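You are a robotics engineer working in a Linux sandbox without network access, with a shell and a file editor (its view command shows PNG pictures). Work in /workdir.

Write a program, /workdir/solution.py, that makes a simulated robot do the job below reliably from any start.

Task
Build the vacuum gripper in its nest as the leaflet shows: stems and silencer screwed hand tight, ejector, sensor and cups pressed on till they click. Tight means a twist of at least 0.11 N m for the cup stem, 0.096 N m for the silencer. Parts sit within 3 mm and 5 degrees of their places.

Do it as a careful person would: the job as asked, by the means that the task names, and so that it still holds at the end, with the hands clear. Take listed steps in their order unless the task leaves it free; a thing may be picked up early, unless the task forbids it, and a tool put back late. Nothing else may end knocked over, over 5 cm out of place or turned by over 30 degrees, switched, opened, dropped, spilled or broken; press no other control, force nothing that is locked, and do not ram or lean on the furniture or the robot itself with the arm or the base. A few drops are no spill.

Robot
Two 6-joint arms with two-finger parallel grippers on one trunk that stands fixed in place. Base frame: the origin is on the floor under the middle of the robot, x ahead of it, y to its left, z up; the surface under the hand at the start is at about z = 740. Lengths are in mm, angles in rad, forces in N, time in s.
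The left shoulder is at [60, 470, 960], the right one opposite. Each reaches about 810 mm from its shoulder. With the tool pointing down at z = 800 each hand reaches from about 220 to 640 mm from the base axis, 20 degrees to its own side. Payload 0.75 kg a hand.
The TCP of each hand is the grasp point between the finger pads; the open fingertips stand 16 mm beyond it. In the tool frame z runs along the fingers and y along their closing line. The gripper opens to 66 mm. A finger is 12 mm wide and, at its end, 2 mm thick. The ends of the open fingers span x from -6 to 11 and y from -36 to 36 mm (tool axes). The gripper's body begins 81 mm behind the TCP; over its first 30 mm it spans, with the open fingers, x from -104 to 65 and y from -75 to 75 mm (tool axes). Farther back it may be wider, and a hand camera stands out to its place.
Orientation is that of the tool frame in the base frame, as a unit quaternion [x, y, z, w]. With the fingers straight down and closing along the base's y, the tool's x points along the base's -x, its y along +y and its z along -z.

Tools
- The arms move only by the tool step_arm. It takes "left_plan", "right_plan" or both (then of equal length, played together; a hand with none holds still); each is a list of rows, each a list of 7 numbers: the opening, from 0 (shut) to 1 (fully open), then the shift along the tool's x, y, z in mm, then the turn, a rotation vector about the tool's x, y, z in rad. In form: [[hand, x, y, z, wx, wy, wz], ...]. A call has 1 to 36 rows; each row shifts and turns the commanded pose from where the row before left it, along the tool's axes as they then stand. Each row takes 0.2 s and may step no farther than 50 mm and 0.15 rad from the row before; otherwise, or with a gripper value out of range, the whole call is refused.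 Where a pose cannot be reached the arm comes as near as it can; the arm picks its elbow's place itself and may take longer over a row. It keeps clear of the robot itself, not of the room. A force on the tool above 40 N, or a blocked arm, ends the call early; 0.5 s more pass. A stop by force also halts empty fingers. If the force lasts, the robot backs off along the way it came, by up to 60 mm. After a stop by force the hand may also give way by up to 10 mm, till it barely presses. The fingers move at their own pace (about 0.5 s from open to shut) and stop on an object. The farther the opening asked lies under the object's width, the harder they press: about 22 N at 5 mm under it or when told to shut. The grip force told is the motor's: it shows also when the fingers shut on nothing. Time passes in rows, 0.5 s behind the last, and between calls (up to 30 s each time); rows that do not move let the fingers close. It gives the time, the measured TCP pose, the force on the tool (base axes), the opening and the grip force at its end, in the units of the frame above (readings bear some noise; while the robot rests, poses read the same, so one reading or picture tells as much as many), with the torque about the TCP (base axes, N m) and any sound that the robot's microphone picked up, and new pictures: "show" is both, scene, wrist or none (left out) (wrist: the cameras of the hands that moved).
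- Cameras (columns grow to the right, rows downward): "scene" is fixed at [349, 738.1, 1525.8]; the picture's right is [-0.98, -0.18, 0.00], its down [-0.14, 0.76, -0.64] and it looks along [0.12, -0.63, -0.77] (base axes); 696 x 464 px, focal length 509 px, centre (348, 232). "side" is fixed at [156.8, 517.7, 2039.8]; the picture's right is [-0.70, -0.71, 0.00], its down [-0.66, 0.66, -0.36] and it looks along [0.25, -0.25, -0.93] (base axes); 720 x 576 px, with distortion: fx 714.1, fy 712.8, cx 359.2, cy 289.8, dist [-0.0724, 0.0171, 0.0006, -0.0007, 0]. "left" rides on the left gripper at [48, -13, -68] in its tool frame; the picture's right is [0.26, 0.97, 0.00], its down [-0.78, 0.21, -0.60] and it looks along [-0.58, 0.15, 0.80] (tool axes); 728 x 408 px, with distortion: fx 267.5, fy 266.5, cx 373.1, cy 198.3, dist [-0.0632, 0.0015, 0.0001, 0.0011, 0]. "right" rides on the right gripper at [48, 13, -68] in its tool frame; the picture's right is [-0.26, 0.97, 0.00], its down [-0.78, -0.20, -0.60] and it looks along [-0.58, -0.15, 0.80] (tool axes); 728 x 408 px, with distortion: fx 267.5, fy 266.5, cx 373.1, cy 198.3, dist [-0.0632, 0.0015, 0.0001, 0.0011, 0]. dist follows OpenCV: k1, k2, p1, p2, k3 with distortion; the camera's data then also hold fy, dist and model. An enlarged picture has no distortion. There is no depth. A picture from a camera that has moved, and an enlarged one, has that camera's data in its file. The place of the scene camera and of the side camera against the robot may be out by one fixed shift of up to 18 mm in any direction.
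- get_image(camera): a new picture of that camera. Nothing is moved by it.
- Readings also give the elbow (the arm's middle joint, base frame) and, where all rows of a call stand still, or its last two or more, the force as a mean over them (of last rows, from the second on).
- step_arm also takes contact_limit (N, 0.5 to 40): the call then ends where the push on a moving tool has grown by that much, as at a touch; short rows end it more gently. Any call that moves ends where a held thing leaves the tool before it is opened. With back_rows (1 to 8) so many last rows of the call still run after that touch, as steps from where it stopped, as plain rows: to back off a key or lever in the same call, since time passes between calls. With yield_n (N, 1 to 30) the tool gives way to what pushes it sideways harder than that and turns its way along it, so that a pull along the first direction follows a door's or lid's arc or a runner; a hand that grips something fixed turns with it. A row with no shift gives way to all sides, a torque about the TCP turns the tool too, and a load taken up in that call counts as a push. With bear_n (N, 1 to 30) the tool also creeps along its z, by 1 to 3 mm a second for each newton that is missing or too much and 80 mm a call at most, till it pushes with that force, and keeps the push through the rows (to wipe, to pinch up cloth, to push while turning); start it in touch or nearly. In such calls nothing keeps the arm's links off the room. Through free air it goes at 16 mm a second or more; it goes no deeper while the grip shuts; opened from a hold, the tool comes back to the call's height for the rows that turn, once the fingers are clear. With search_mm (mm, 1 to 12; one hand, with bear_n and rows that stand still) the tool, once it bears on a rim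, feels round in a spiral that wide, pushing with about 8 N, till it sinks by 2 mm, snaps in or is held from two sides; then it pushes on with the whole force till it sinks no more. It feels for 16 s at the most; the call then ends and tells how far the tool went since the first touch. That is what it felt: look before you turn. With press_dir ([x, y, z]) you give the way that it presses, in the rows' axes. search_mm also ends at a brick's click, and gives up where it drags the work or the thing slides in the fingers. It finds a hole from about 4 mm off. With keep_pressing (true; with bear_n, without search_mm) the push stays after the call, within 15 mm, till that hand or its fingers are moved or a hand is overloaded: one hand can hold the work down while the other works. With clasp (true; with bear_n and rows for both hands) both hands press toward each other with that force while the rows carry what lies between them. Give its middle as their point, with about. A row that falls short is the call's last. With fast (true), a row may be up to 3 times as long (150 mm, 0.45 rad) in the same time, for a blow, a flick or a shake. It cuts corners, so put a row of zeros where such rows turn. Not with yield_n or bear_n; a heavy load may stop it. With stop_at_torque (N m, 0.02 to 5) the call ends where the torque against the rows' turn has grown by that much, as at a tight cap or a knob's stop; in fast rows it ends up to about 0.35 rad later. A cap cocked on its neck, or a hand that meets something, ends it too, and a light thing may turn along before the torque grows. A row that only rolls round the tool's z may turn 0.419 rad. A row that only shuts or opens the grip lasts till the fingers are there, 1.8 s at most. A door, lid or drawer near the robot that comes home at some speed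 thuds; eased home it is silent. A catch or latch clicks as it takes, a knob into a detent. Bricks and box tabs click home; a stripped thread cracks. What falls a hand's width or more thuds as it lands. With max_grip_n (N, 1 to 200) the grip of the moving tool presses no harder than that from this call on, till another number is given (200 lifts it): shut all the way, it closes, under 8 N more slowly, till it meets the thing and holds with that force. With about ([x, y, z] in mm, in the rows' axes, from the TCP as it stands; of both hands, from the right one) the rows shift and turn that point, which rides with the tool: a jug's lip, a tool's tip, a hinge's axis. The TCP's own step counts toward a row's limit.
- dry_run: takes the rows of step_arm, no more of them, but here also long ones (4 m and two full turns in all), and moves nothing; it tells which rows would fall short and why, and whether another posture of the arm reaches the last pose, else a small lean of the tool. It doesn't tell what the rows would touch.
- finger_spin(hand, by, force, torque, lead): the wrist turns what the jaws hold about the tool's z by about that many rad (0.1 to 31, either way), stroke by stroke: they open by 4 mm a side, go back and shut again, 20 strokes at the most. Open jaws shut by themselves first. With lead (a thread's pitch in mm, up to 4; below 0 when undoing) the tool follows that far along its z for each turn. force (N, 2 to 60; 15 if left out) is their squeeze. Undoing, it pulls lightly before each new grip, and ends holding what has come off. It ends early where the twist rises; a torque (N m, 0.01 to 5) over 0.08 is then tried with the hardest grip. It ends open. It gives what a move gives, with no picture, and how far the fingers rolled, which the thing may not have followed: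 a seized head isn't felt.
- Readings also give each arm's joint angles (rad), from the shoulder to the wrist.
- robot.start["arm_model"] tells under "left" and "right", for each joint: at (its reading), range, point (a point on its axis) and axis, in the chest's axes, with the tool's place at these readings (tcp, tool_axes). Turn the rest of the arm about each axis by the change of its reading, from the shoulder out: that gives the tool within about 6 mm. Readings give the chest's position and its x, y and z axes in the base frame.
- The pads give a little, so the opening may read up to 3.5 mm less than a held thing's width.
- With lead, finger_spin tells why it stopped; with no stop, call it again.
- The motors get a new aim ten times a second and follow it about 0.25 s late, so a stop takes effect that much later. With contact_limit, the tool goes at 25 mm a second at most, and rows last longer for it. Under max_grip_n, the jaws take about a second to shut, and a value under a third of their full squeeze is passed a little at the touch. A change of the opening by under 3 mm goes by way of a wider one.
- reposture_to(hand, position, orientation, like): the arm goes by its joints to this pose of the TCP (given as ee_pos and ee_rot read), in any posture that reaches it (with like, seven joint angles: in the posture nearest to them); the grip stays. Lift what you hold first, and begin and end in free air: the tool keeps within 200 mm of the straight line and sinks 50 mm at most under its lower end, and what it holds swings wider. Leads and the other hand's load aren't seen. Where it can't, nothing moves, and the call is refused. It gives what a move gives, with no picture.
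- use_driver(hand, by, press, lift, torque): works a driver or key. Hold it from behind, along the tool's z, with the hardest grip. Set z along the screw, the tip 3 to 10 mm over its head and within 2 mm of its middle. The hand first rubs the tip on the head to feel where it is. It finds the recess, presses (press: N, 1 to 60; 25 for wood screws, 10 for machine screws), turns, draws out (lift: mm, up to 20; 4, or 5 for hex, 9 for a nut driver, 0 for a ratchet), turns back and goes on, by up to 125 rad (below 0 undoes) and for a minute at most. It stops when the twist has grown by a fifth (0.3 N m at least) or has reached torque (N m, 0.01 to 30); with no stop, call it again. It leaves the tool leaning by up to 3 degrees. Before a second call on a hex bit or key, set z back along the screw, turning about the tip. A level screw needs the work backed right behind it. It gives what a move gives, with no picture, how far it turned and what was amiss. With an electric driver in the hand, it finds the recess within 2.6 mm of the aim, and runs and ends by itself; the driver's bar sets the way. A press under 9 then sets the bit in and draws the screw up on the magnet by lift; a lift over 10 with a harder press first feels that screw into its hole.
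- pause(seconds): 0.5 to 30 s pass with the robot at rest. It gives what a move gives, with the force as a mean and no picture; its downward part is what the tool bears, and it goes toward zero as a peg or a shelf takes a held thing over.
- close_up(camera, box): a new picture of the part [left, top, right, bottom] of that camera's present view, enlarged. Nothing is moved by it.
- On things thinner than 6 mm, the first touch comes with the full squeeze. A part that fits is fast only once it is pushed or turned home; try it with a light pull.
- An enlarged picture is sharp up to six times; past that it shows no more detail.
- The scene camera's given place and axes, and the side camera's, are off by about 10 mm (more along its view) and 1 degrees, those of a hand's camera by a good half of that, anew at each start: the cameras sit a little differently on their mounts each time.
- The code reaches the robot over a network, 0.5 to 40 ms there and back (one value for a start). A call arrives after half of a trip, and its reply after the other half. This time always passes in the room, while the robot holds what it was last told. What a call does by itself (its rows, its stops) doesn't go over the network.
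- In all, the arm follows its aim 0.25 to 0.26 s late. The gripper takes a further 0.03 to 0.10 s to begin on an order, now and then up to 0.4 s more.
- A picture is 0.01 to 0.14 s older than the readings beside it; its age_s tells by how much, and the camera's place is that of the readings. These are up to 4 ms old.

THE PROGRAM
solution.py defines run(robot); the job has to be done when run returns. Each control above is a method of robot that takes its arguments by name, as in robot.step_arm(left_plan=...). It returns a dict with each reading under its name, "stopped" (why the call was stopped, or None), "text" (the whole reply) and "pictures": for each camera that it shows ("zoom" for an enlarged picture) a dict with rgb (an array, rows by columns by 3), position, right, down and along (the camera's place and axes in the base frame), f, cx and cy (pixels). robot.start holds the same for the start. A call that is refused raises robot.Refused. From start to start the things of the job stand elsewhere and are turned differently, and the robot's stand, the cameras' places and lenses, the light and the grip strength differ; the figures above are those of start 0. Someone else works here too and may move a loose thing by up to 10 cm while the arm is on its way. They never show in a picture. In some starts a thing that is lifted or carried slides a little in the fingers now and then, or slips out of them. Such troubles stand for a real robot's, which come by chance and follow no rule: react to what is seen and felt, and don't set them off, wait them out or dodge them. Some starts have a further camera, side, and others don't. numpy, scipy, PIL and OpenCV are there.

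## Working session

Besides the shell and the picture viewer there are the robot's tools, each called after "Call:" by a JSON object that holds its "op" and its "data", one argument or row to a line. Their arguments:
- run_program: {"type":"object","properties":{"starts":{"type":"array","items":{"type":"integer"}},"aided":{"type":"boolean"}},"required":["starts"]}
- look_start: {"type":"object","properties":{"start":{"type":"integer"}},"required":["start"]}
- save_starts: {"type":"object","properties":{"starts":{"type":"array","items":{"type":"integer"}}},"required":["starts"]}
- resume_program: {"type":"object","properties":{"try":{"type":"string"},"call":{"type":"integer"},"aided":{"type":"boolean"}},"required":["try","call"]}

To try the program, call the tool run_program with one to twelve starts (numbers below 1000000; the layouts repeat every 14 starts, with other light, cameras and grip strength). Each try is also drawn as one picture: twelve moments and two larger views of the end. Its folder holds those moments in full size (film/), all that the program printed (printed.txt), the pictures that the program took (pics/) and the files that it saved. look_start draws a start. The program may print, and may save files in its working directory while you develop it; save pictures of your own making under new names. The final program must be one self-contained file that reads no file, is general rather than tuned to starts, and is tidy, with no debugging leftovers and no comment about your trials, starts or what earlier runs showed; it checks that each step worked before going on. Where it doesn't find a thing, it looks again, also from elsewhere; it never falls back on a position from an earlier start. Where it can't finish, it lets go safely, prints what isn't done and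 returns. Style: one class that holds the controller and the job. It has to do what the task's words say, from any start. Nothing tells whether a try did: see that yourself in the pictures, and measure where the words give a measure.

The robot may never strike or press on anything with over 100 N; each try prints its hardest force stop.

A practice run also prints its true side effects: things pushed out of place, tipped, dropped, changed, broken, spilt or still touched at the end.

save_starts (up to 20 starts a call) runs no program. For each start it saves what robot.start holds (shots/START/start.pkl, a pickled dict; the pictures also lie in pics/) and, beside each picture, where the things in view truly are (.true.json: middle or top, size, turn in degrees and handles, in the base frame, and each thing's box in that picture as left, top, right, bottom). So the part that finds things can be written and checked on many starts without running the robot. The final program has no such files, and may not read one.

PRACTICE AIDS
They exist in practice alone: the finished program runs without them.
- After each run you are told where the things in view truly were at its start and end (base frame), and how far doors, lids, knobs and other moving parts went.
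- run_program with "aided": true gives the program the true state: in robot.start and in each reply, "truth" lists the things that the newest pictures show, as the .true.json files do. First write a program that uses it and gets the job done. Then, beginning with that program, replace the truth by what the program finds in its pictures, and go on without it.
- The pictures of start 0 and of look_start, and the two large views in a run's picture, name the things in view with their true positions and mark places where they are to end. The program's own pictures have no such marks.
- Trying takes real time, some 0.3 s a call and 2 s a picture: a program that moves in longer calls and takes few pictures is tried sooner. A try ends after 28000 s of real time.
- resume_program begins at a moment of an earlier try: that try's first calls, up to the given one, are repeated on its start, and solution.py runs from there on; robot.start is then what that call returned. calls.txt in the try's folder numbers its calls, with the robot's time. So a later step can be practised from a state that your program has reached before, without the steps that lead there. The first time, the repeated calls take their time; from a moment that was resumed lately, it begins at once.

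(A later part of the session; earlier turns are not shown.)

View /workdir/view/m.png

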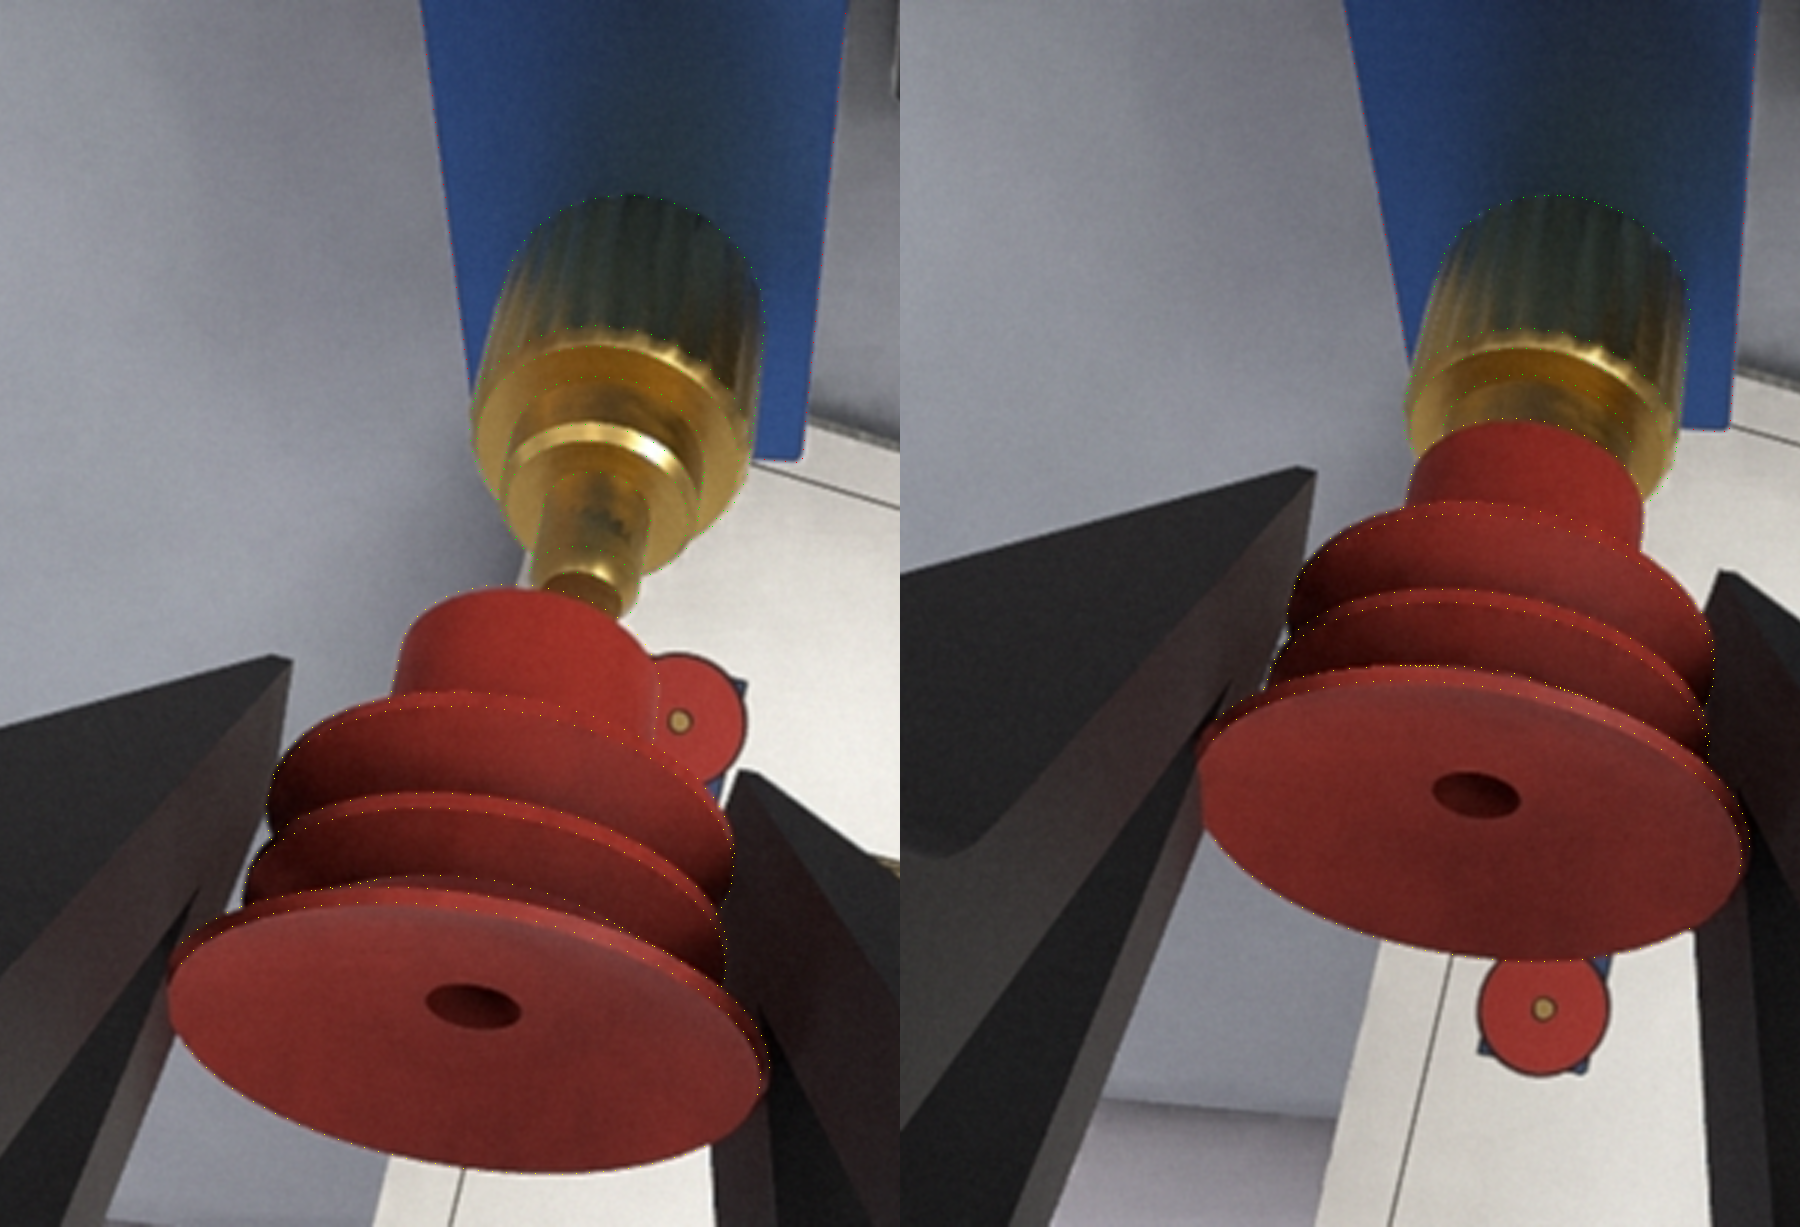

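```bash
cd /workdir; ls -la . dev runs | head -100; cat dev/part1.py | sed -n 1,330p
```

```text
.:
total 40
drwxr-xr-x  9 agent agent 4096 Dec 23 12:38 .
drwxr-xr-x 22 root  root  4096 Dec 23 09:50 ..
drwxr-xr-x  3 agent agent 4096 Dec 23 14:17 dev
drwxr-xr-x  2 agent agent 4096 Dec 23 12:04 logs
drwxr-xr-x  2 agent agent 4096 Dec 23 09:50 pics
drwxr-xr-x 25 agent agent 4096 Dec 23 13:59 runs
drwxr-xr-x 16 agent agent 4096 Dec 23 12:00 shots
-rw-r--r--  1 agent agent 2272 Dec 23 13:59 solution.py
drwxr-xr-x  3 agent agent 4096 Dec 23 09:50 start0
drwxr-xr-x  2 agent agent 4096 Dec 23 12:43 view

dev:
total 164
drwxr-xr-x 3 agent agent  4096 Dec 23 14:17 .
drwxr-xr-x 9 agent agent  4096 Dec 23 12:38 ..
drwxr-xr-x 2 agent agent  4096 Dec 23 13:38 __pycache__
-rw-r--r-- 1 agent agent  1349 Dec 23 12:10 bot.py
-rw-r--r-- 1 agent agent  2392 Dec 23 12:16 bundle_frame.py
-rw-r--r-- 1 agent agent   921 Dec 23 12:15 data.py
-rw-r--r-- 1 agent agent  1587 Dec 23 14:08 dbg.py
-rw-r--r-- 1 agent agent  5878 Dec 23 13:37 exp.py
-rw-r--r-- 1 agent agent  1727 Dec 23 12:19 fing.py
-rw-r--r-- 1 agent agent  1949 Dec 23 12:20 fing2.py
-rw-r--r-- 1 agent agent  1607 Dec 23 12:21 fing3.py
-rw-r--r-- 1 agent agent 15370 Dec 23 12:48 geo.py
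-rw-r--r-- 1 agent agent  6767 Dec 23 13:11 job0.py
-rw-r--r-- 1 agent agent  1325 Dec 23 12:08 kin.py
-rw-r--r-- 1 agent agent  1933 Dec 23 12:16 kinfit.py
-rw-r--r-- 1 agent agent  1559 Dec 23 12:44 meas.py
-rw-r--r-- 1 agent agent   795 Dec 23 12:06 mont.py
-rw-r--r-- 1 agent agent 27479 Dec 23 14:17 part1.py
-rw-r--r-- 1 agent agent  1018 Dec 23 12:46 pd.py
-rw-r--r-- 1 agent agent  2476 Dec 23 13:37 plan0.py
-rw-r--r-- 1 agent agent  2208 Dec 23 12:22 prof.py
-rw-r--r-- 1 agent agent  1103 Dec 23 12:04 rec.py
-rw-r--r-- 1 agent agent  1373 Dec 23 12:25 stiff.py
-rw-r--r-- 1 agent agent  1291 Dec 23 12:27 t1.py
-rw-r--r-- 1 agent agent  8672 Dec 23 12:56 things.py
-rw-r--r-- 1 agent agent  8855 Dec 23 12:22 vis.py

runs:
total 100
drwxr-xr-x 25 agent agent 4096 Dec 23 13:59 .
drwxr-xr-x  9 agent agent 4096 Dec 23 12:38 ..
drwxr-xr-x  4 agent agent 4096 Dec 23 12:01 002_start0
drwxr-xr-x  4 agent agent 4096 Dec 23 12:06 003_start0
drwxr-xr-x  4 agent agent 4096 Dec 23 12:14 004_start0
drwxr-xr-x  4 agent agent 4096 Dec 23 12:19 005_start0
drwxr-xr-x  4 agent agent 4096 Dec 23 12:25 006_start0
drwxr-xr-x  4 agent agent 4096 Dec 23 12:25 006_start7
drwxr-xr-x  4 agent agent 4096 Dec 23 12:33 007_start0
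drwxr-xr-x  4 agent agent 4096 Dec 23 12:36 008_start0
drwxr-xr-x  4 agent agent 4096 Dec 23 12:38 009_start0
drwxr-xr-x  4 agent agent 4096 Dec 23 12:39 010_start0
drwxr-xr-x  4 agent agent 4096 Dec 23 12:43 011_start0
drwxr-xr-x  4 agent agent 4096 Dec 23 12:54 012_start0
drwxr-xr-x  4 agent agent 4096 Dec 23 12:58 013_start0
drwxr-xr-x  4 agent agent 4096 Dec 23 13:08 014_start0
drwxr-xr-x  4 agent agent 4096 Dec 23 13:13 015_start0
drwxr-xr-x  4 agent agent 4096 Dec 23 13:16 016_start0
drwxr-xr-x  4 agent agent 4096 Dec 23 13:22 017_start0
drwxr-xr-x  4 agent agent 4096 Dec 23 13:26 018_start0
drwxr-xr-x  4 agent agent 4096 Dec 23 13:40 019_start0
drwxr-xr-x  4 agent agent 4096 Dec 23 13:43 020_start0
drwxr-xr-x  4 agent agent 4096 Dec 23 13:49 021_start0
drwxr-xr-x  4 agent agent 4096 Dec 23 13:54 022_start0
drwxr-xr-x  4 agent agent 4096 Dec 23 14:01 023_start0
"""Builds the vacuum gripper in its nest.

Each arm is calibrated by looking at its own fingers and at the gripper frame. Parts are found by colour and
then measured by laying their outline onto enlarged pictures of the hand cameras. The left hand fits them all;
the right hand brings the cups that it cannot reach. Where a hole is too far for an upright hand, the hand
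leans, and screws by swinging round the part's axis. Lengths are in mm, angles in rad.
"""
from types import SimpleNamespace as Record

import cv2
import numpy as np
from scipy.ndimage import gaussian_filter1d
from scipy.optimize import least_squares
from scipy.spatial import ConvexHull
from scipy.spatial.transform import Rotation

UP = np.array([0., 0., 1.])
DEG = np.pi / 180
TURN = 2 * np.pi


# ---------------------------------------------------------------- poses

def rot(v):
    return cv2.Rodrigues(np.asarray(v, float))[0]


def rotvec(R):
    return Rotation.from_matrix(R).as_rotvec()


def pose(R=None, t=(0, 0, 0)):
    T = np.eye(4)
    T[:3, 3] = t
    if R is not None:
        T[:3, :3] = R
    return T


def twist(x):
    return pose(rot(x[3:6]), x[:3])


def untwist(T):
    return np.r_[T[:3, 3], rotvec(T[:3, :3])]


def inv(T):
    return pose(T[:3, :3].T, -T[:3, :3].T @ T[:3, 3])


def apply(T, points):
    return np.asarray(points, float) @ T[:3, :3].T + T[:3, 3]


def unit(v):
    return v / np.maximum(np.linalg.norm(v, axis=-1, keepdims=True), 1e-12)


def flat(v):
    """The length of a vector seen from above."""
    return np.hypot(v[..., 0], v[..., 1])


def squared(M):
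    u, _, v = np.linalg.svd(M)
    return u @ v


def shifted(T, d):
    return pose(t=d) @ T


def raised(T, dz):
    return shifted(T, UP * dz)


def swung(T, point, turn):
    """T turned by a rotation vector about a point."""
    return pose(t=point) @ pose(rot(turn)) @ pose(t=-np.asarray(point)) @ T


def facing(yaw, lean):
    """Tool axes with the fingers down and their tips leaning towards the bearing yaw."""
    return rot(UP * yaw) @ rot([0, np.pi - lean, 0])


def yaw_of(T):
    return np.arctan2(-T[0, 1], T[1, 1])


def tilt_of(T):
    return np.arccos(min(T[2, 2], 1))


def sigmas(mm, degrees):
    return np.r_[np.broadcast_to(mm, 3), np.broadcast_to(degrees, 3) * DEG]


def root_of(weight, floor):
    """The square root of a weight matrix, with some doubt of its own added."""
    spread = np.linalg.inv(weight + np.diag(sigmas(100, 50) ** -2.)) + np.diag(floor ** 2)
    return np.linalg.cholesky(np.linalg.inv(spread)).T


# ---------------------------------------------------------------- shapes
# A shape has convex solids (rows of planes) and gives its contour as seen from a point:
# positions, tangents, outward directions, and whether they lie on the silhouette.

def corners_of(xs, ys, zs):
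    return [(x, y, z) for x in xs for y in ys for z in zs]


def circle(radius, step):
    n = max(12, int(TURN * radius / step))
    a = np.arange(n) * TURN / n
    return np.c_[np.cos(a), np.sin(a), 0 * a], np.c_[-np.sin(a), np.cos(a), 0 * a]


def spaced(p, q, step):
    n = int(np.linalg.norm(q - p) / step) + 1
    return p + (q - p) * ((np.arange(n) + .5) / n)[:, None]


def block(corners, creases=True, keep=None):
    """The convex hull of some corners."""
    corners = np.array(corners, float)
    hull = ConvexHull(corners)
    faces = hull.equations
    edges = [(*corners[np.delete(hull.simplices[a], k)], faces[a, :3], faces[b, :3])
             for a in range(len(faces)) for k, b in enumerate(hull.neighbors[a])
             if a < b and faces[a, :3] @ faces[b, :3] < .9999]
    edges = [edge for edge in edges if np.linalg.norm(edge[1] - edge[0]) > 3]
    grazing = .2 if creases else 0

    def contour(eye, step):
        for p, q, a, b in edges:
            P = spaced(p, q, step)
            sight = unit(eye - P)
            fa, fb = sight @ a > grazing, sight @ b > grazing
            m = fa | fb if creases else fa != fb
            if keep:
                m &= keep(P)
            one = np.ones((m.sum(), 1))
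            yield P[m], one * unit(q - p), one * (a + b), (fa != fb)[m]

    return Record(solids=[faces[np.unique(faces.round(4), axis=0, return_index=True)[1]]], contour=contour)


def bar(xs, ys, zs, bevel):
    """A box with bevelled edges."""
    corners = np.array(corners_of(xs, ys, zs), float)
    inward = np.sign(corners.mean(0) - corners) * bevel
    return block(np.vstack([corners + inward * (1 - axis) for axis in np.eye(3)]))


def ring(centre, radius):
    """A level circle on a face: the rim of a hole, or a mark."""
    def contour(eye, step):
        if eye[2] > centre[2]:
            out, along = circle(radius, step / 2)
            yield np.array(centre) + out * radius, along, -out, np.zeros(len(out), bool)

    return Record(solids=[], contour=contour)


def lathed(profile):
    """A body of revolution about z, from (radius, height) pairs going up."""
    p = np.vstack([[0, profile[0][1]], profile, [0, profile[-1][1]]]).astype(float)
    d = unit(np.diff(p, axis=0))
    normal = np.c_[d[:, 1], -d[:, 0]]
    solids = []
    for (r0, z0), (r1, z1) in zip(p, p[1:]):
        if z1 > z0:
            k = (r1 - r0) / (z1 - z0)
            wall = np.c_[circle(10, np.pi)[0] - k * UP, np.full(20, k * z0 - .99 * r0)] / np.hypot(1, k)
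            solids.append(np.vstack([wall, [0, 0, 1, -z1], [0, 0, -1, z0]]))

    def contour(eye, step):
        for i in range(1, len(p) - 1):
            out, along = circle(p[i, 0], step)
            P = out * p[i, 0] + UP * p[i, 1]
            A, B = [out * n[0] + UP * n[1] for n in normal[i - 1:i + 1]]
            fa, fb = ((eye - P) * A).sum(1) > 0, ((eye - P) * B).sum(1) > 0
            m = fa | fb
            yield P[m], along[m], (A + B)[m], (fa != fb)[m]
            k = normal[i] @ (p[i] - [0, eye[2]]) / (normal[i, 0] * flat(eye) + 1e-9)
            if d[i, 1] > 0 and np.linalg.norm(p[i + 1] - p[i]) >= 1.5 and abs(k) < 1:
                line = spaced(p[i], p[i + 1], step)
                one = np.ones((len(line), 1))
                for a in np.arctan2(eye[1], eye[0]) + np.arccos(k) * np.array([-1, 1]):
                    e = np.array([[np.cos(a), np.sin(a), 0], UP])
                    yield line @ e, one * (d[i] @ e), one * (normal[i] @ e), np.ones(len(line), bool)

    return Record(solids=solids, contour=contour)


def placed(shapes, T):
    """The solids of the shapes, moved by T."""
    return [planes @ inv(T) for shape in shapes for planes in shape.solids]


def moved(shape, offset):
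    def contour(eye, step):
        for P, *rest in shape.contour(eye - offset, step):
            yield (P + offset, *rest)

    return Record(solids=placed([shape], pose(t=offset)), contour=contour)


def crossed(planes, eye, points, grow, reach=1.):
    """Which of the sight lines from eye to the points pass through a convex solid."""
    a = planes[:, :3] @ eye + planes[:, 3] - grow
    b = (points - eye) @ planes[:, :3].T
    t = -a / np.where(abs(b) < 1e-9, 1e-9, b)
    return np.where(b < -1e-9, t, 0).max(1).clip(0) < np.where(b >= -1e-9, t, reach).min(1).clip(None, reach)


def outline(shapes, eye, step):
    """The visible contour of the shapes: points, tangents, outward directions, silhouette flags."""
    P, T, N, rim = [np.concatenate(x) for x in zip(*[c for shape in shapes for c in shape.contour(eye, step)])]
    solids = [planes for shape in shapes for planes in shape.solids]
    seen = np.ones(len(P), bool)
    for planes in solids:
        seen &= ~crossed(planes, eye, P, -.1)
    P, T, N, rim = P[seen], T[seen], N[seen], rim[seen]
    out = np.cross(T, P - eye)
    out = unit(out * np.sign((out * N).sum(1))[:, None])
    for planes in solids:
        rim &= ~crossed(planes, eye, P + .6 * out, 0, 9)
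    return P, T, out, rim


def cloud(corners, step):
    """Points spread over the convex hull of some corners."""
    corners = np.array(corners, float)
    P = np.vstack([corners] + [spaced(corners[face[k - 1]], corners[face[k]], step)
                               for face in ConvexHull(corners).simplices for k in range(3)])
    return P[np.unique(np.rint(1.5 * P / step), axis=0, return_index=True)[1]]


# ---------------------------------------------------------------- pictures

def view_of(picture):
    """A picture with its camera."""
    rgb = np.asarray(picture['rgb'], np.float32)
    axes = squared(np.array([picture[k] for k in ('right', 'down', 'along')]).T)
    return Record(rgb=rgb, size=np.array(rgb.shape[1::-1]), place=pose(axes, picture['position']), maps=None,
                  f=np.array([picture['f'], picture.get('fy', picture['f'])], float),
                  centre=np.array([picture['cx'], picture['cy']], float) - .5,
                  dist=np.array(picture.get('dist', np.zeros(5)), float))


def project(view, P):
    depth = np.maximum(P[..., 2], 1e-3)
    x, y = P[..., 0] / depth, P[..., 1] / depth
    k1, k2, p1, p2, k3 = view.dist
    r = np.minimum(x * x + y * y, 3.5)
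    g = 1 + r * (k1 + r * (k2 + r * k3))
    return np.stack([x * g + 2 * p1 * x * y + p2 * (r + 2 * x * x),
                     y * g + 2 * p2 * x * y + p1 * (r + 2 * y * y)], -1) * view.f + view.centre


def rays(view, pixels):
    pixels = np.atleast_2d(np.array(pixels, float))
    P = np.c_[(pixels - view.centre) / view.f, np.ones(len(pixels))]
    for _ in range(30):
        P[:, :2] += (pixels - project(view, P)) / view.f
    return unit(P)


def in_sight(view, P, blockers=()):
    """Which points (camera axes) lie in the picture and behind none of the blockers."""
    u = project(view, P)
    seen = (u > 3).all(1) & (u < view.size - 4).all(1) & (P[:, 2] > 15)
    for planes in blockers:
        seen &= ~crossed(planes, np.zeros(3), P, .5)
    return seen


def colour_map(view, name):
    """How much each pixel has the named colour, from 0 to 1, judged against the grey of the table."""
    if view.maps is None:
        rgb = cv2.GaussianBlur(view.rgb, (0, 0), .7)
        some = rgb[::4, ::4].reshape(-1, 3)
        bright = some.mean(1)
        grey = some[(np.ptp(some, axis=1) < .3 * bright) & (bright >= np.percentile(bright, 60)) & (bright < 245)]
        table = np.median(grey, 0) if len(grey) > 50 else np.full(3, 140.)
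        r, g, b = np.moveaxis(rgb * table.mean() / table, 2, 0)
        light = (r + g + b) / 3 / table.mean()

        def over(p, q, low, high):
            return np.clip(((p - q) / (p + q + 20) - low) / (high - low), 0, 1)

        view.maps = dict(blue=over(b, r, .1, .3), green=over(g, r, .06, .2) * over(g, b, 0, .08),
                         red=over(r, g, .14, .28), warm=over(r, b, .05, .17) * (1 - over(r, g, .16, .26)),
                         yellow=over(g, b, .3, .45), dark=np.clip((.75 - light) / .3, 0, 1))
    return view.maps[name].astype(np.float32)


def sample(image, pixels):
    at = np.asarray(pixels, np.float32)
    at = at if at.ndim == 3 else at[None]
    return cv2.remap(image, at[..., 0], at[..., 1], cv2.INTER_LINEAR, borderMode=cv2.BORDER_REPLICATE)


def crossings(view, pixels, normals, reach, colour):
    """Along each normal, in half pixels from -reach on: the strength of the edge there (1 is clear)."""
    image = view.rgb if colour is None else colour_map(view, colour)
    s = np.arange(-reach - 1, reach + 1.1, .5)
    line = pixels[:, None] + s[None, :, None] * normals[:, None]
    aside = np.c_[-normals[:, 1], normals[:, 0]][:, None]
    profile = sum(sample(image, line + k * aside) for k in (-1.5, 0, 1.5)) / 3
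    drop = profile[:, :-4] - profile[:, 4:]
    return s[2:-2], np.linalg.norm(drop, axis=2) / 8 if colour is None else drop / .15


def nearest_edges(view, pixels, normals, reach, colour):
    """How far along each normal the nearest strong edge lies, and whether there is one."""
    s, strength = crossings(view, pixels, normals, reach + 1.5, colour)
    mid = strength[:, 1:-1]
    score = mid * (mid >= strength[:, :-2]) * (mid > strength[:, 2:]) * np.exp(-.5 * (s[1:-1] / reach) ** 2)
    rows, k = np.arange(len(pixels)), score.argmax(1) + 1
    a, b, c = strength[rows, k - 1], strength[rows, k], strength[rows, k + 1]
    return s[k] + .25 * (a - c) / np.minimum(a - 2 * b + c, -1e-9), (score.max(1) > 0) & (b > 1)


def fit_pose(view, shapes, guess, doubt, blockers=(), step=.7, colour=None, reach=0.):
    """The pose of shapes in a camera's axes, found by laying their outline onto the picture's edges.
```

```bash
cd /workdir; sed -n 330,640p dev/part1.py
```

```text
    With a colour, the silhouette is first drawn to that colour's border, from reach (mm) away and then ever less.
    Without, poses round about are tried for how well the whole contour meets edges (merit).
    doubt tells how far the guess may be out, in its own axes. score and share are the parts of the contour and
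    of the silhouette that lie on an edge in the end.
    """
    fit = Record(T=guess, x=np.zeros(6), weight=np.zeros((6, 6)), share=0, score=0, count=0, merit=0)
    scale = view.f[0] / np.linalg.norm(guess[:3, 3])
    near = max(2., .25 * scale)

    def contour(silhouette):
        P, along, out, rim = outline(shapes, inv(fit.T)[:3, 3], step)
        use = in_sight(view, apply(fit.T, P), blockers) & (rim | (not silhouette))
        if use.sum() < 10:
            raise LookupError
        P, along, out = P[use], along[use], out[use]
        u, ahead, outside = [project(view, apply(fit.T, P + .05 * d)) for d in (0, along, out)]
        normals = unit(ahead - u)[:, ::-1] * [-1, 1]
        normals *= np.sign(((outside - u) * normals).sum(1))[:, None]
        J = np.stack([((project(view, apply(guess @ twist(fit.x + e * h), P)) - u) * normals).sum(1) / h
                      for e, h in zip(np.eye(6), sigmas(1e-3, 1e-3))], 1)
        return u, normals, J, rim[use]

    def shift(dx):
        fit.x = fit.x + dx
        fit.T = guess @ twist(fit.x)

    def draw(pixels, border=None):
        u, normals, J, rim = contour(border is not None)
        offset, found = nearest_edges(view, u, normals, pixels, border)
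        dx = np.zeros(6)
        for k in range(6):
            spread = max(pixels / 3 * .7 ** k, .2 * near)
            w = found / (1 + ((J @ dx - offset) / spread) ** 2) ** 2 / (spread * (2 if border else 3)) ** 2
            fit.weight = J.T @ (w[:, None] * J)
            dx = np.linalg.solve(fit.weight + np.diag(doubt ** -2.), J.T @ (w * offset) - fit.x / doubt ** 2)
        shift(dx)
        return found & (abs(J @ dx - offset) < .45 * near), rim

    def search(pixels):
        u, normals, J, _ = contour(False)
        s, strength = crossings(view, u, normals, 5 * pixels, None)
        strength = np.log1p(strength ** 2).astype(np.float32)
        moves = np.linalg.cholesky(np.linalg.inv(J.T @ J / len(J) / (pixels / 2) ** 2 + np.diag(doubt ** -2.)))
        chance, best, rows = np.random.default_rng(0), np.zeros((1, 6)), np.arange(len(J))
        for size in (1, .7, .5, .35, .25, .17, .1):
            blurred = gaussian_filter1d(strength, size * pixels * .5, axis=1)
            tries = best[chance.integers(len(best), size=1000)] + size * chance.normal(size=(1000, 6)) @ moves.T
            tries = np.vstack([best, tries])
            at = np.clip(np.rint(2 * (tries @ J.T - s[0])), 0, len(s) - 1).astype(int)
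            merit = blurred[rows, at].mean(1) - .01 * (((fit.x + tries) / doubt) ** 2).sum(1)
            best = tries[np.argsort(-merit)[:30]]
        fit.merit = merit.max()
        shift(best[0])

    try:
        if colour:
            pixels = min(reach * scale, 60)
            while pixels > 1.5 * near:
                draw(pixels, colour)
                pixels *= .6
            draw(1.5 * near, colour)
            draw(1.5 * near)
        else:
            for pixels in (scale, .6 * scale, .4 * scale):
                search(max(pixels, 2.))
        good, rim = draw(near if colour else near / 2)
    except LookupError:
        return fit
    fit.count, fit.score, fit.share = int(good.sum()), good.mean(), good[rim].sum() / max(rim.sum(), 1)
    return fit


def centred(view, shapes, T, colour, reach):
    """T moved across the picture, by reach (mm) at most, to where the shapes best cover that colour."""
    scale = view.f[0] / T[2, 3]
    shrink = min(1, 2 / scale)
    image = cv2.resize(colour_map(view, colour), None, fx=shrink, fy=shrink, interpolation=cv2.INTER_AREA)
    u = (project(view, apply(T, outline(shapes, inv(T)[:3, 3], 2.)[0])) + .5) * shrink - .5
    corner = np.floor(u.min(0)) - 6
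    mask = np.zeros((np.ptp(u, axis=0) + 14).astype(int)[::-1], np.float32)
    cv2.fillConvexPoly(mask, cv2.convexHull(np.rint(u - corner).astype(np.int32)), 1)
    mask = 1.7 * mask - .7 * cv2.dilate(mask, np.ones((9, 9)))
    cover = cv2.filter2D(image, -1, mask, anchor=(0, 0), borderType=cv2.BORDER_CONSTANT)
    offsets = (np.indices(cover.shape)[::-1].reshape(2, -1).T - corner) / (scale * shrink)
    cover = cover.ravel() * np.clip(1 - .5 * (flat(offsets) / reach) ** 4, 0, 1)
    return shifted(T, (*offsets[cover.argmax()], 0)) if cover.max() > 0 else T


def fit_part(view, kind, guess, doubt, blockers, reach):
    """A part's pose in the camera's axes, from a guess and from where its colour lies."""
    starts = [guess, centred(view, kind.coloured, guess, kind.colour, reach)]
    if np.linalg.norm(starts[1][:3, 3] - guess[:3, 3]) < .7:
        del starts[1]
    fits = [fit_pose(view, kind.shapes, T @ pose(rot(UP * spin)), doubt, blockers)
            for T in starts for spin in kind.spins]
    return max(fits, key=lambda fit: fit.merit)


# ---------------------------------------------------------------- the things of the job
# The frame's origin is the middle of its top; y points towards the ejector's hole.
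# A part's origin is the middle of the face that it seats on, with z up.

TABLE_Z, HOLDER_Z, FRAME_Z = 740., 758., 794.
CORNERS = [(49, -78), (49, 78), (-49, -78), (-49, 78)]
HOLES = {(0, 0): 5.4, (0, 43): 6.8, (0, -43): 4.6, **dict.fromkeys(CORNERS, 5.9)}
FRAME = [bar(xs, ys, (-18, 0), .6) for xs, ys in (((-64, 64), (63, 93)), ((-64, 64), (-93, -63)), ((-20, 20), (-63, 63)))]
FRAME += [ring((*xy, 0), radius) for xy, radius in HOLES.items()]
PAD = np.array([3., 0., 11.])  # the middle of the fingertips, in the tool's axes


def kind_of(name, colour, shapes, radius, height, spigot, grip, **more):
    """A kind of part. It is held at the height grip with the point pad of the fingers, and its spigot enters
    at the height mouth over the frame. It is screwed to the twist tight, or pressed with up to force."""
    usual = dict(coloured=shapes, spins=[0], pad=PAD, seat=0, mouth=0, tight=None, force=None,
                 hull=[lathed([(radius + 1, 0), (radius + 1, height + 1)])])
    return Record(name=name, colour=colour, shapes=shapes, radius=radius, height=height, spigot=spigot, grip=grip,
                  **{**usual, **more})


HEXAGON = [(r * np.cos(a), r * np.sin(a), z) for a in np.arange(6) * 60 * DEG for r, z in ((10.4, .6), (10.4, 5.4), (9.7, 6))]
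SILENCER = kind_of('silencer', 'warm', [lathed([(9, 6), (9, 27), (7, 30)]), block(HEXAGON)], 9, 30, 7, 14,
                   spins=np.array([0, 20, 40]) * DEG, tight=.096)
EJECTOR = kind_of('ejector', 'warm', [lathed([(10.2, 0), (11, .8), (11, 5), (11, 7), (11, 23.2), (10.2, 24)]),
                                      ring((0, 0, 24.2), 5)], 11, 24, 13, 13, force=24)
SENSOR = kind_of('sensor', 'green', [lathed([(8.2, 0), (9, .8), (9, 25.2), (8.2, 26), (6.5, 26), (6.5, 28.2), (5.7, 29)])],
                 9, 29, 11, 14, coloured=[lathed([(6.5, 26), (6.5, 28.2), (5.7, 29)])], force=20)
STEM = kind_of('stem', 'warm', [lathed([(10, 0), (10.8, 1.2), (10.8, 16.8), (10, 18), (7.5, 18), (7.5, 23.2), (6.8, 24),
                                        (4, 24), (4, 31.5), (3, 33)])], 11, 33, 8, 10, tight=.11)
CUP = kind_of('cup', 'red', [lathed([(9, 0), (9, 11), (15, 14), (15, 15), (10.5, 18), (15, 21), (15, 22), (11.5, 24),
                                     (18, 29), (17.5, 29.6)])], 18, 29.6, 0, 29,
              pad=np.array([1.5, 0., -2.]), seat=24, mouth=33, force=12)


def gripping(kind, base, yaw, lean):
    """The tool's pose to hold a part that stands at base."""
    R = facing(yaw, lean)
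    return pose(R, base + UP * kind.grip - R @ kind.pad)


# ---------------------------------------------------------------- the hand, in the tool's axes

WEDGE = np.array([(8.05, 0, 16), (-2.1, 0, 16), (7.8, 1.8, 16), (-2, 1, 16),
                  (15.5, 3.8, -25), (-16.1, 3.8, -25), (16, 19.8, -25), (-16, 19.8, -25)])
KNUCKLE = np.array([(x, y, z) for x, z in ((16, -22), (26, -46), (27, -56), (20, -75), (-26, -75), (-26, -50), (-16, -22))
                    for y in (5, 26)], float)
FINGER_POINTS = np.vstack([cloud(WEDGE, 4), cloud(KNUCKLE, 7)])
BODY_POINTS = np.vstack([cloud(corners_of(*box), 12) for box in (
    ((-22, 31), (-75, 75), (-96, -68)), ((-110, -35), (-22, 22), (-130, -86)), ((-35, 25), (-30, 30), (-200, -96)))])
CAMERA_POINTS = cloud(corners_of((-9, 9), (-9, 9), (-19, 0)), 4)


def both_sides(points, width):
    return [(points + [0, width / 2, 0]) * [1, side, 1] for side in (-1, 1)]


def fingers(width):
    return [block(corners, creases=False, keep=lambda P: P[:, 2] > -8) for corners in both_sides(WEDGE, width)]


def own_blockers(arm):
    """What of the hand lies in its camera's view."""
    return placed([block(c) for c in both_sides(WEDGE, arm.width) + both_sides(KNUCKLE, arm.width)], inv(arm.mount))


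def hand_points(arm, width):
    return np.vstack([*both_sides(FINGER_POINTS, width), BODY_POINTS, apply(arm.mount, CAMERA_POINTS)])


def clearance(P, posts):
    """How far points keep from upright cylinders (x, y, radius, top)."""
    return min([np.maximum(np.hypot(P[:, 0] - x, P[:, 1] - y) - r, P[:, 2] - top).min() for x, y, r, top in posts] + [99])


# ---------------------------------------------------------------- an arm
# q are joint readings. read() is the tool's pose as the robot reckons it, tool() where it truly is.

JOINTS = [0, 1, 3, 4, 5, 6]
STIFFNESS = np.array([43., 265., 227., 10., 37., 10.4])  # N m / rad


def arm_of(name, start):
    """An arm's kinematics, its calibration, what it was last told and what it holds."""
    model = start['arm_model'][name]
    chest = pose(squared(np.array(start['chest axes']).T), start['chest position'])
    arm = Record(name=name, home=np.array(model['at'])[JOINTS], limits=np.array(model['range'])[JOINTS],
                 points=apply(chest, np.array(model['point'])[JOINTS]),
                 axes=unit(np.array(model['axis'])[JOINTS]) @ chest[:3, :3].T,
                 rest=chest @ pose(squared(np.array(model['tool_axes']).T), model['tcp']),
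                 lens=view_of(start['pictures'][name]), offsets=np.zeros(6), trim=np.zeros((2, 6)), sense=np.zeros(6),
                 opening=66., frame=None, held=None, last_find=None)
    arm.zero = chain(arm, np.zeros(6))
    take_readings(arm, start)
    arm.aim = arm.told = arm.q
    arm.drawn_mount = arm.mount = inv(read(arm, arm.q)) @ arm.lens.place
    return arm


def take_readings(arm, reply):
    T = pose(Rotation.from_quat(reply[arm.name + '_ee_rot']).as_matrix(), reply[arm.name + '_ee_pos'])
    q = np.array(reply[arm.name + '_joint angles'])[JOINTS]
    J, U = jacobian(arm, q) / sigmas(.06, .05)[:, None], read(arm, q)
    miss = np.r_[T[:3, 3] - U[:3, 3], rotvec(T[:3, :3] @ U[:3, :3].T)] / sigmas(.06, .05)
    arm.q = q + np.linalg.solve(J.T @ J + np.eye(6) / .0007 ** 2, J.T @ miss)
    arm.width, arm.twist = reply[arm.name + '_gripper_width'], reply[arm.name + '_torque'][2]


def chain(arm, q):
    R, t, axes, points = np.eye(3), np.zeros(3), [], []
    for axis, point, angle in zip(arm.axes, arm.points, q - arm.home):
        axes.append(R @ axis)
        points.append(R @ point + t)
        turn = rot(axis * angle)
        R, t = R @ turn, t + R @ (point - turn @ point)
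    return pose(R, t) @ arm.rest, np.array(axes), np.array(points)


def read(arm, q):
    return chain(arm, q)[0]


def tool(arm, q=None):
    return read(arm, (arm.q if q is None else q) + arm.offsets)


def camera(arm):
    return tool(arm) @ arm.mount


def bearing(arm, point):
    return np.arctan2(point[1] - arm.points[1, 1], point[0] - arm.points[1, 0])


def jacobian(arm, q, point=(0, 0, 0)):
    T, axes, points = chain(arm, q)
    return np.vstack([np.cross(axes, apply(T, point) - points).T, axes.T])


def solve(arm, T):
    """Joint readings that put the tool at T, or as near as it reaches; elbow up and wrist unflipped."""
    zero, axes, points = arm.zero
    upper, fore = points[2] - points[1], points[4] - points[2]
    a, b = np.linalg.norm(upper), np.linalg.norm(fore)
    wrist = apply(T @ inv(zero), points[4]) - points[1]
    bend = np.arccos(np.clip((wrist @ wrist - a * a - b * b) / (2 * a * b), -1, .98))
    crook = np.arctan2(upper[0], upper[2])
    lean = np.arctan2(flat(wrist), wrist[2]) - np.arctan2(b * np.sin(bend), a + b * np.cos(bend))
    q = np.array([np.arctan2(wrist[1], wrist[0]) * np.sign(axes[0, 2]), lean - crook, bend + crook, 0, 0, 0])
    M = read(arm, q)[:3, :3].T @ T[:3, :3]
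    angles = np.arctan2(M[1, 2], M[0, 2]), np.arccos(np.clip(M[2, 2], -1, 1)), np.arctan2(M[2, 1], -M[2, 0])
    q[3:] = angles * np.sign([axes[3, 2], axes[4, 1], axes[5, 2]])
    return q - arm.offsets


def easy(arm, T):
    """Whether the arm gets there well bent, with the wrist not straight and no joint at its stop."""
    q = solve(arm, T)
    return q[2] > .5 and q[4] > .35 and abs(q[3]) < 2.2 and (abs(q - arm.limits.mean(1)) < np.ptp(arm.limits, axis=1) / 2 - .1).all()


def slack(arm, q):
    """How far beyond its command a joint comes to rest, for weight and friction: that band's middle and half width."""
    lever = -jacobian(arm, q)[2] / 1000
    low = np.array([-.0035, .011 * lever[1], -.003, -.0035, .03 * lever[4] - .002, -.0035]) + arm.trim[0]
    high = np.array([.003, .008 + .058 * lever[1], .014, .0035, .03 * lever[4] + .006, .003]) + arm.trim[1]
    return (low + high) / 2, np.maximum(high - low, .002) / 2


def inch(arm, point, goal):
    """Joint readings that bring a point of the tool to a goal nearby, by the shoulder and the wrist alone."""
    q = arm.q.copy()
    for _ in range(3):
        J = jacobian(arm, q + arm.offsets, point)[:3, [1, 3, 4]]
        q[[1, 3, 4]] += np.linalg.solve(J.T @ J + 100 * np.eye(3), J.T @ (goal - apply(tool(arm, q), point)))
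    return q


def adjust(arm, hand, sights):
    """Fit the joints' offsets, the camera's mount and the frame's place to the sights of the fingers and the frame."""
    prior = np.r_[np.full(6, 2.5 * DEG), sigmas(6, .7), 100, 100, 4, .5]
    start = np.r_[arm.offsets, untwist(arm.mount @ inv(arm.drawn_mount)), arm.frame[:3, 3], yaw_of(arm.frame)]
    centre = np.r_[np.zeros(12), start[12:14], FRAME_Z, start[15]]
    roots = [root_of(fit.weight, sigmas(.6, .15)) for _, fit in sights]
    hand_root = hand and root_of(hand.weight, sigmas(.15, .1))

    def unpack(x):
        return x[:6], twist(x[6:12]) @ arm.drawn_mount, pose(rot(UP * x[15]), x[12:15])

    def misses(x):
        offsets, mount, frame = unpack(x)
        out = [(x - centre) / prior] + ([hand_root @ untwist(inv(mount @ hand.T))] if hand else [])
        for (q, fit), root in zip(sights, roots):
            r = root @ untwist(inv(read(arm, q + offsets) @ mount @ fit.T) @ frame)
            out.append(r / (1 + r @ r / 16) ** .25)
        return np.concatenate(out)

    arm.offsets, arm.mount, arm.frame = unpack(least_squares(misses, start, x_scale=prior, max_nfev=20).x)
```

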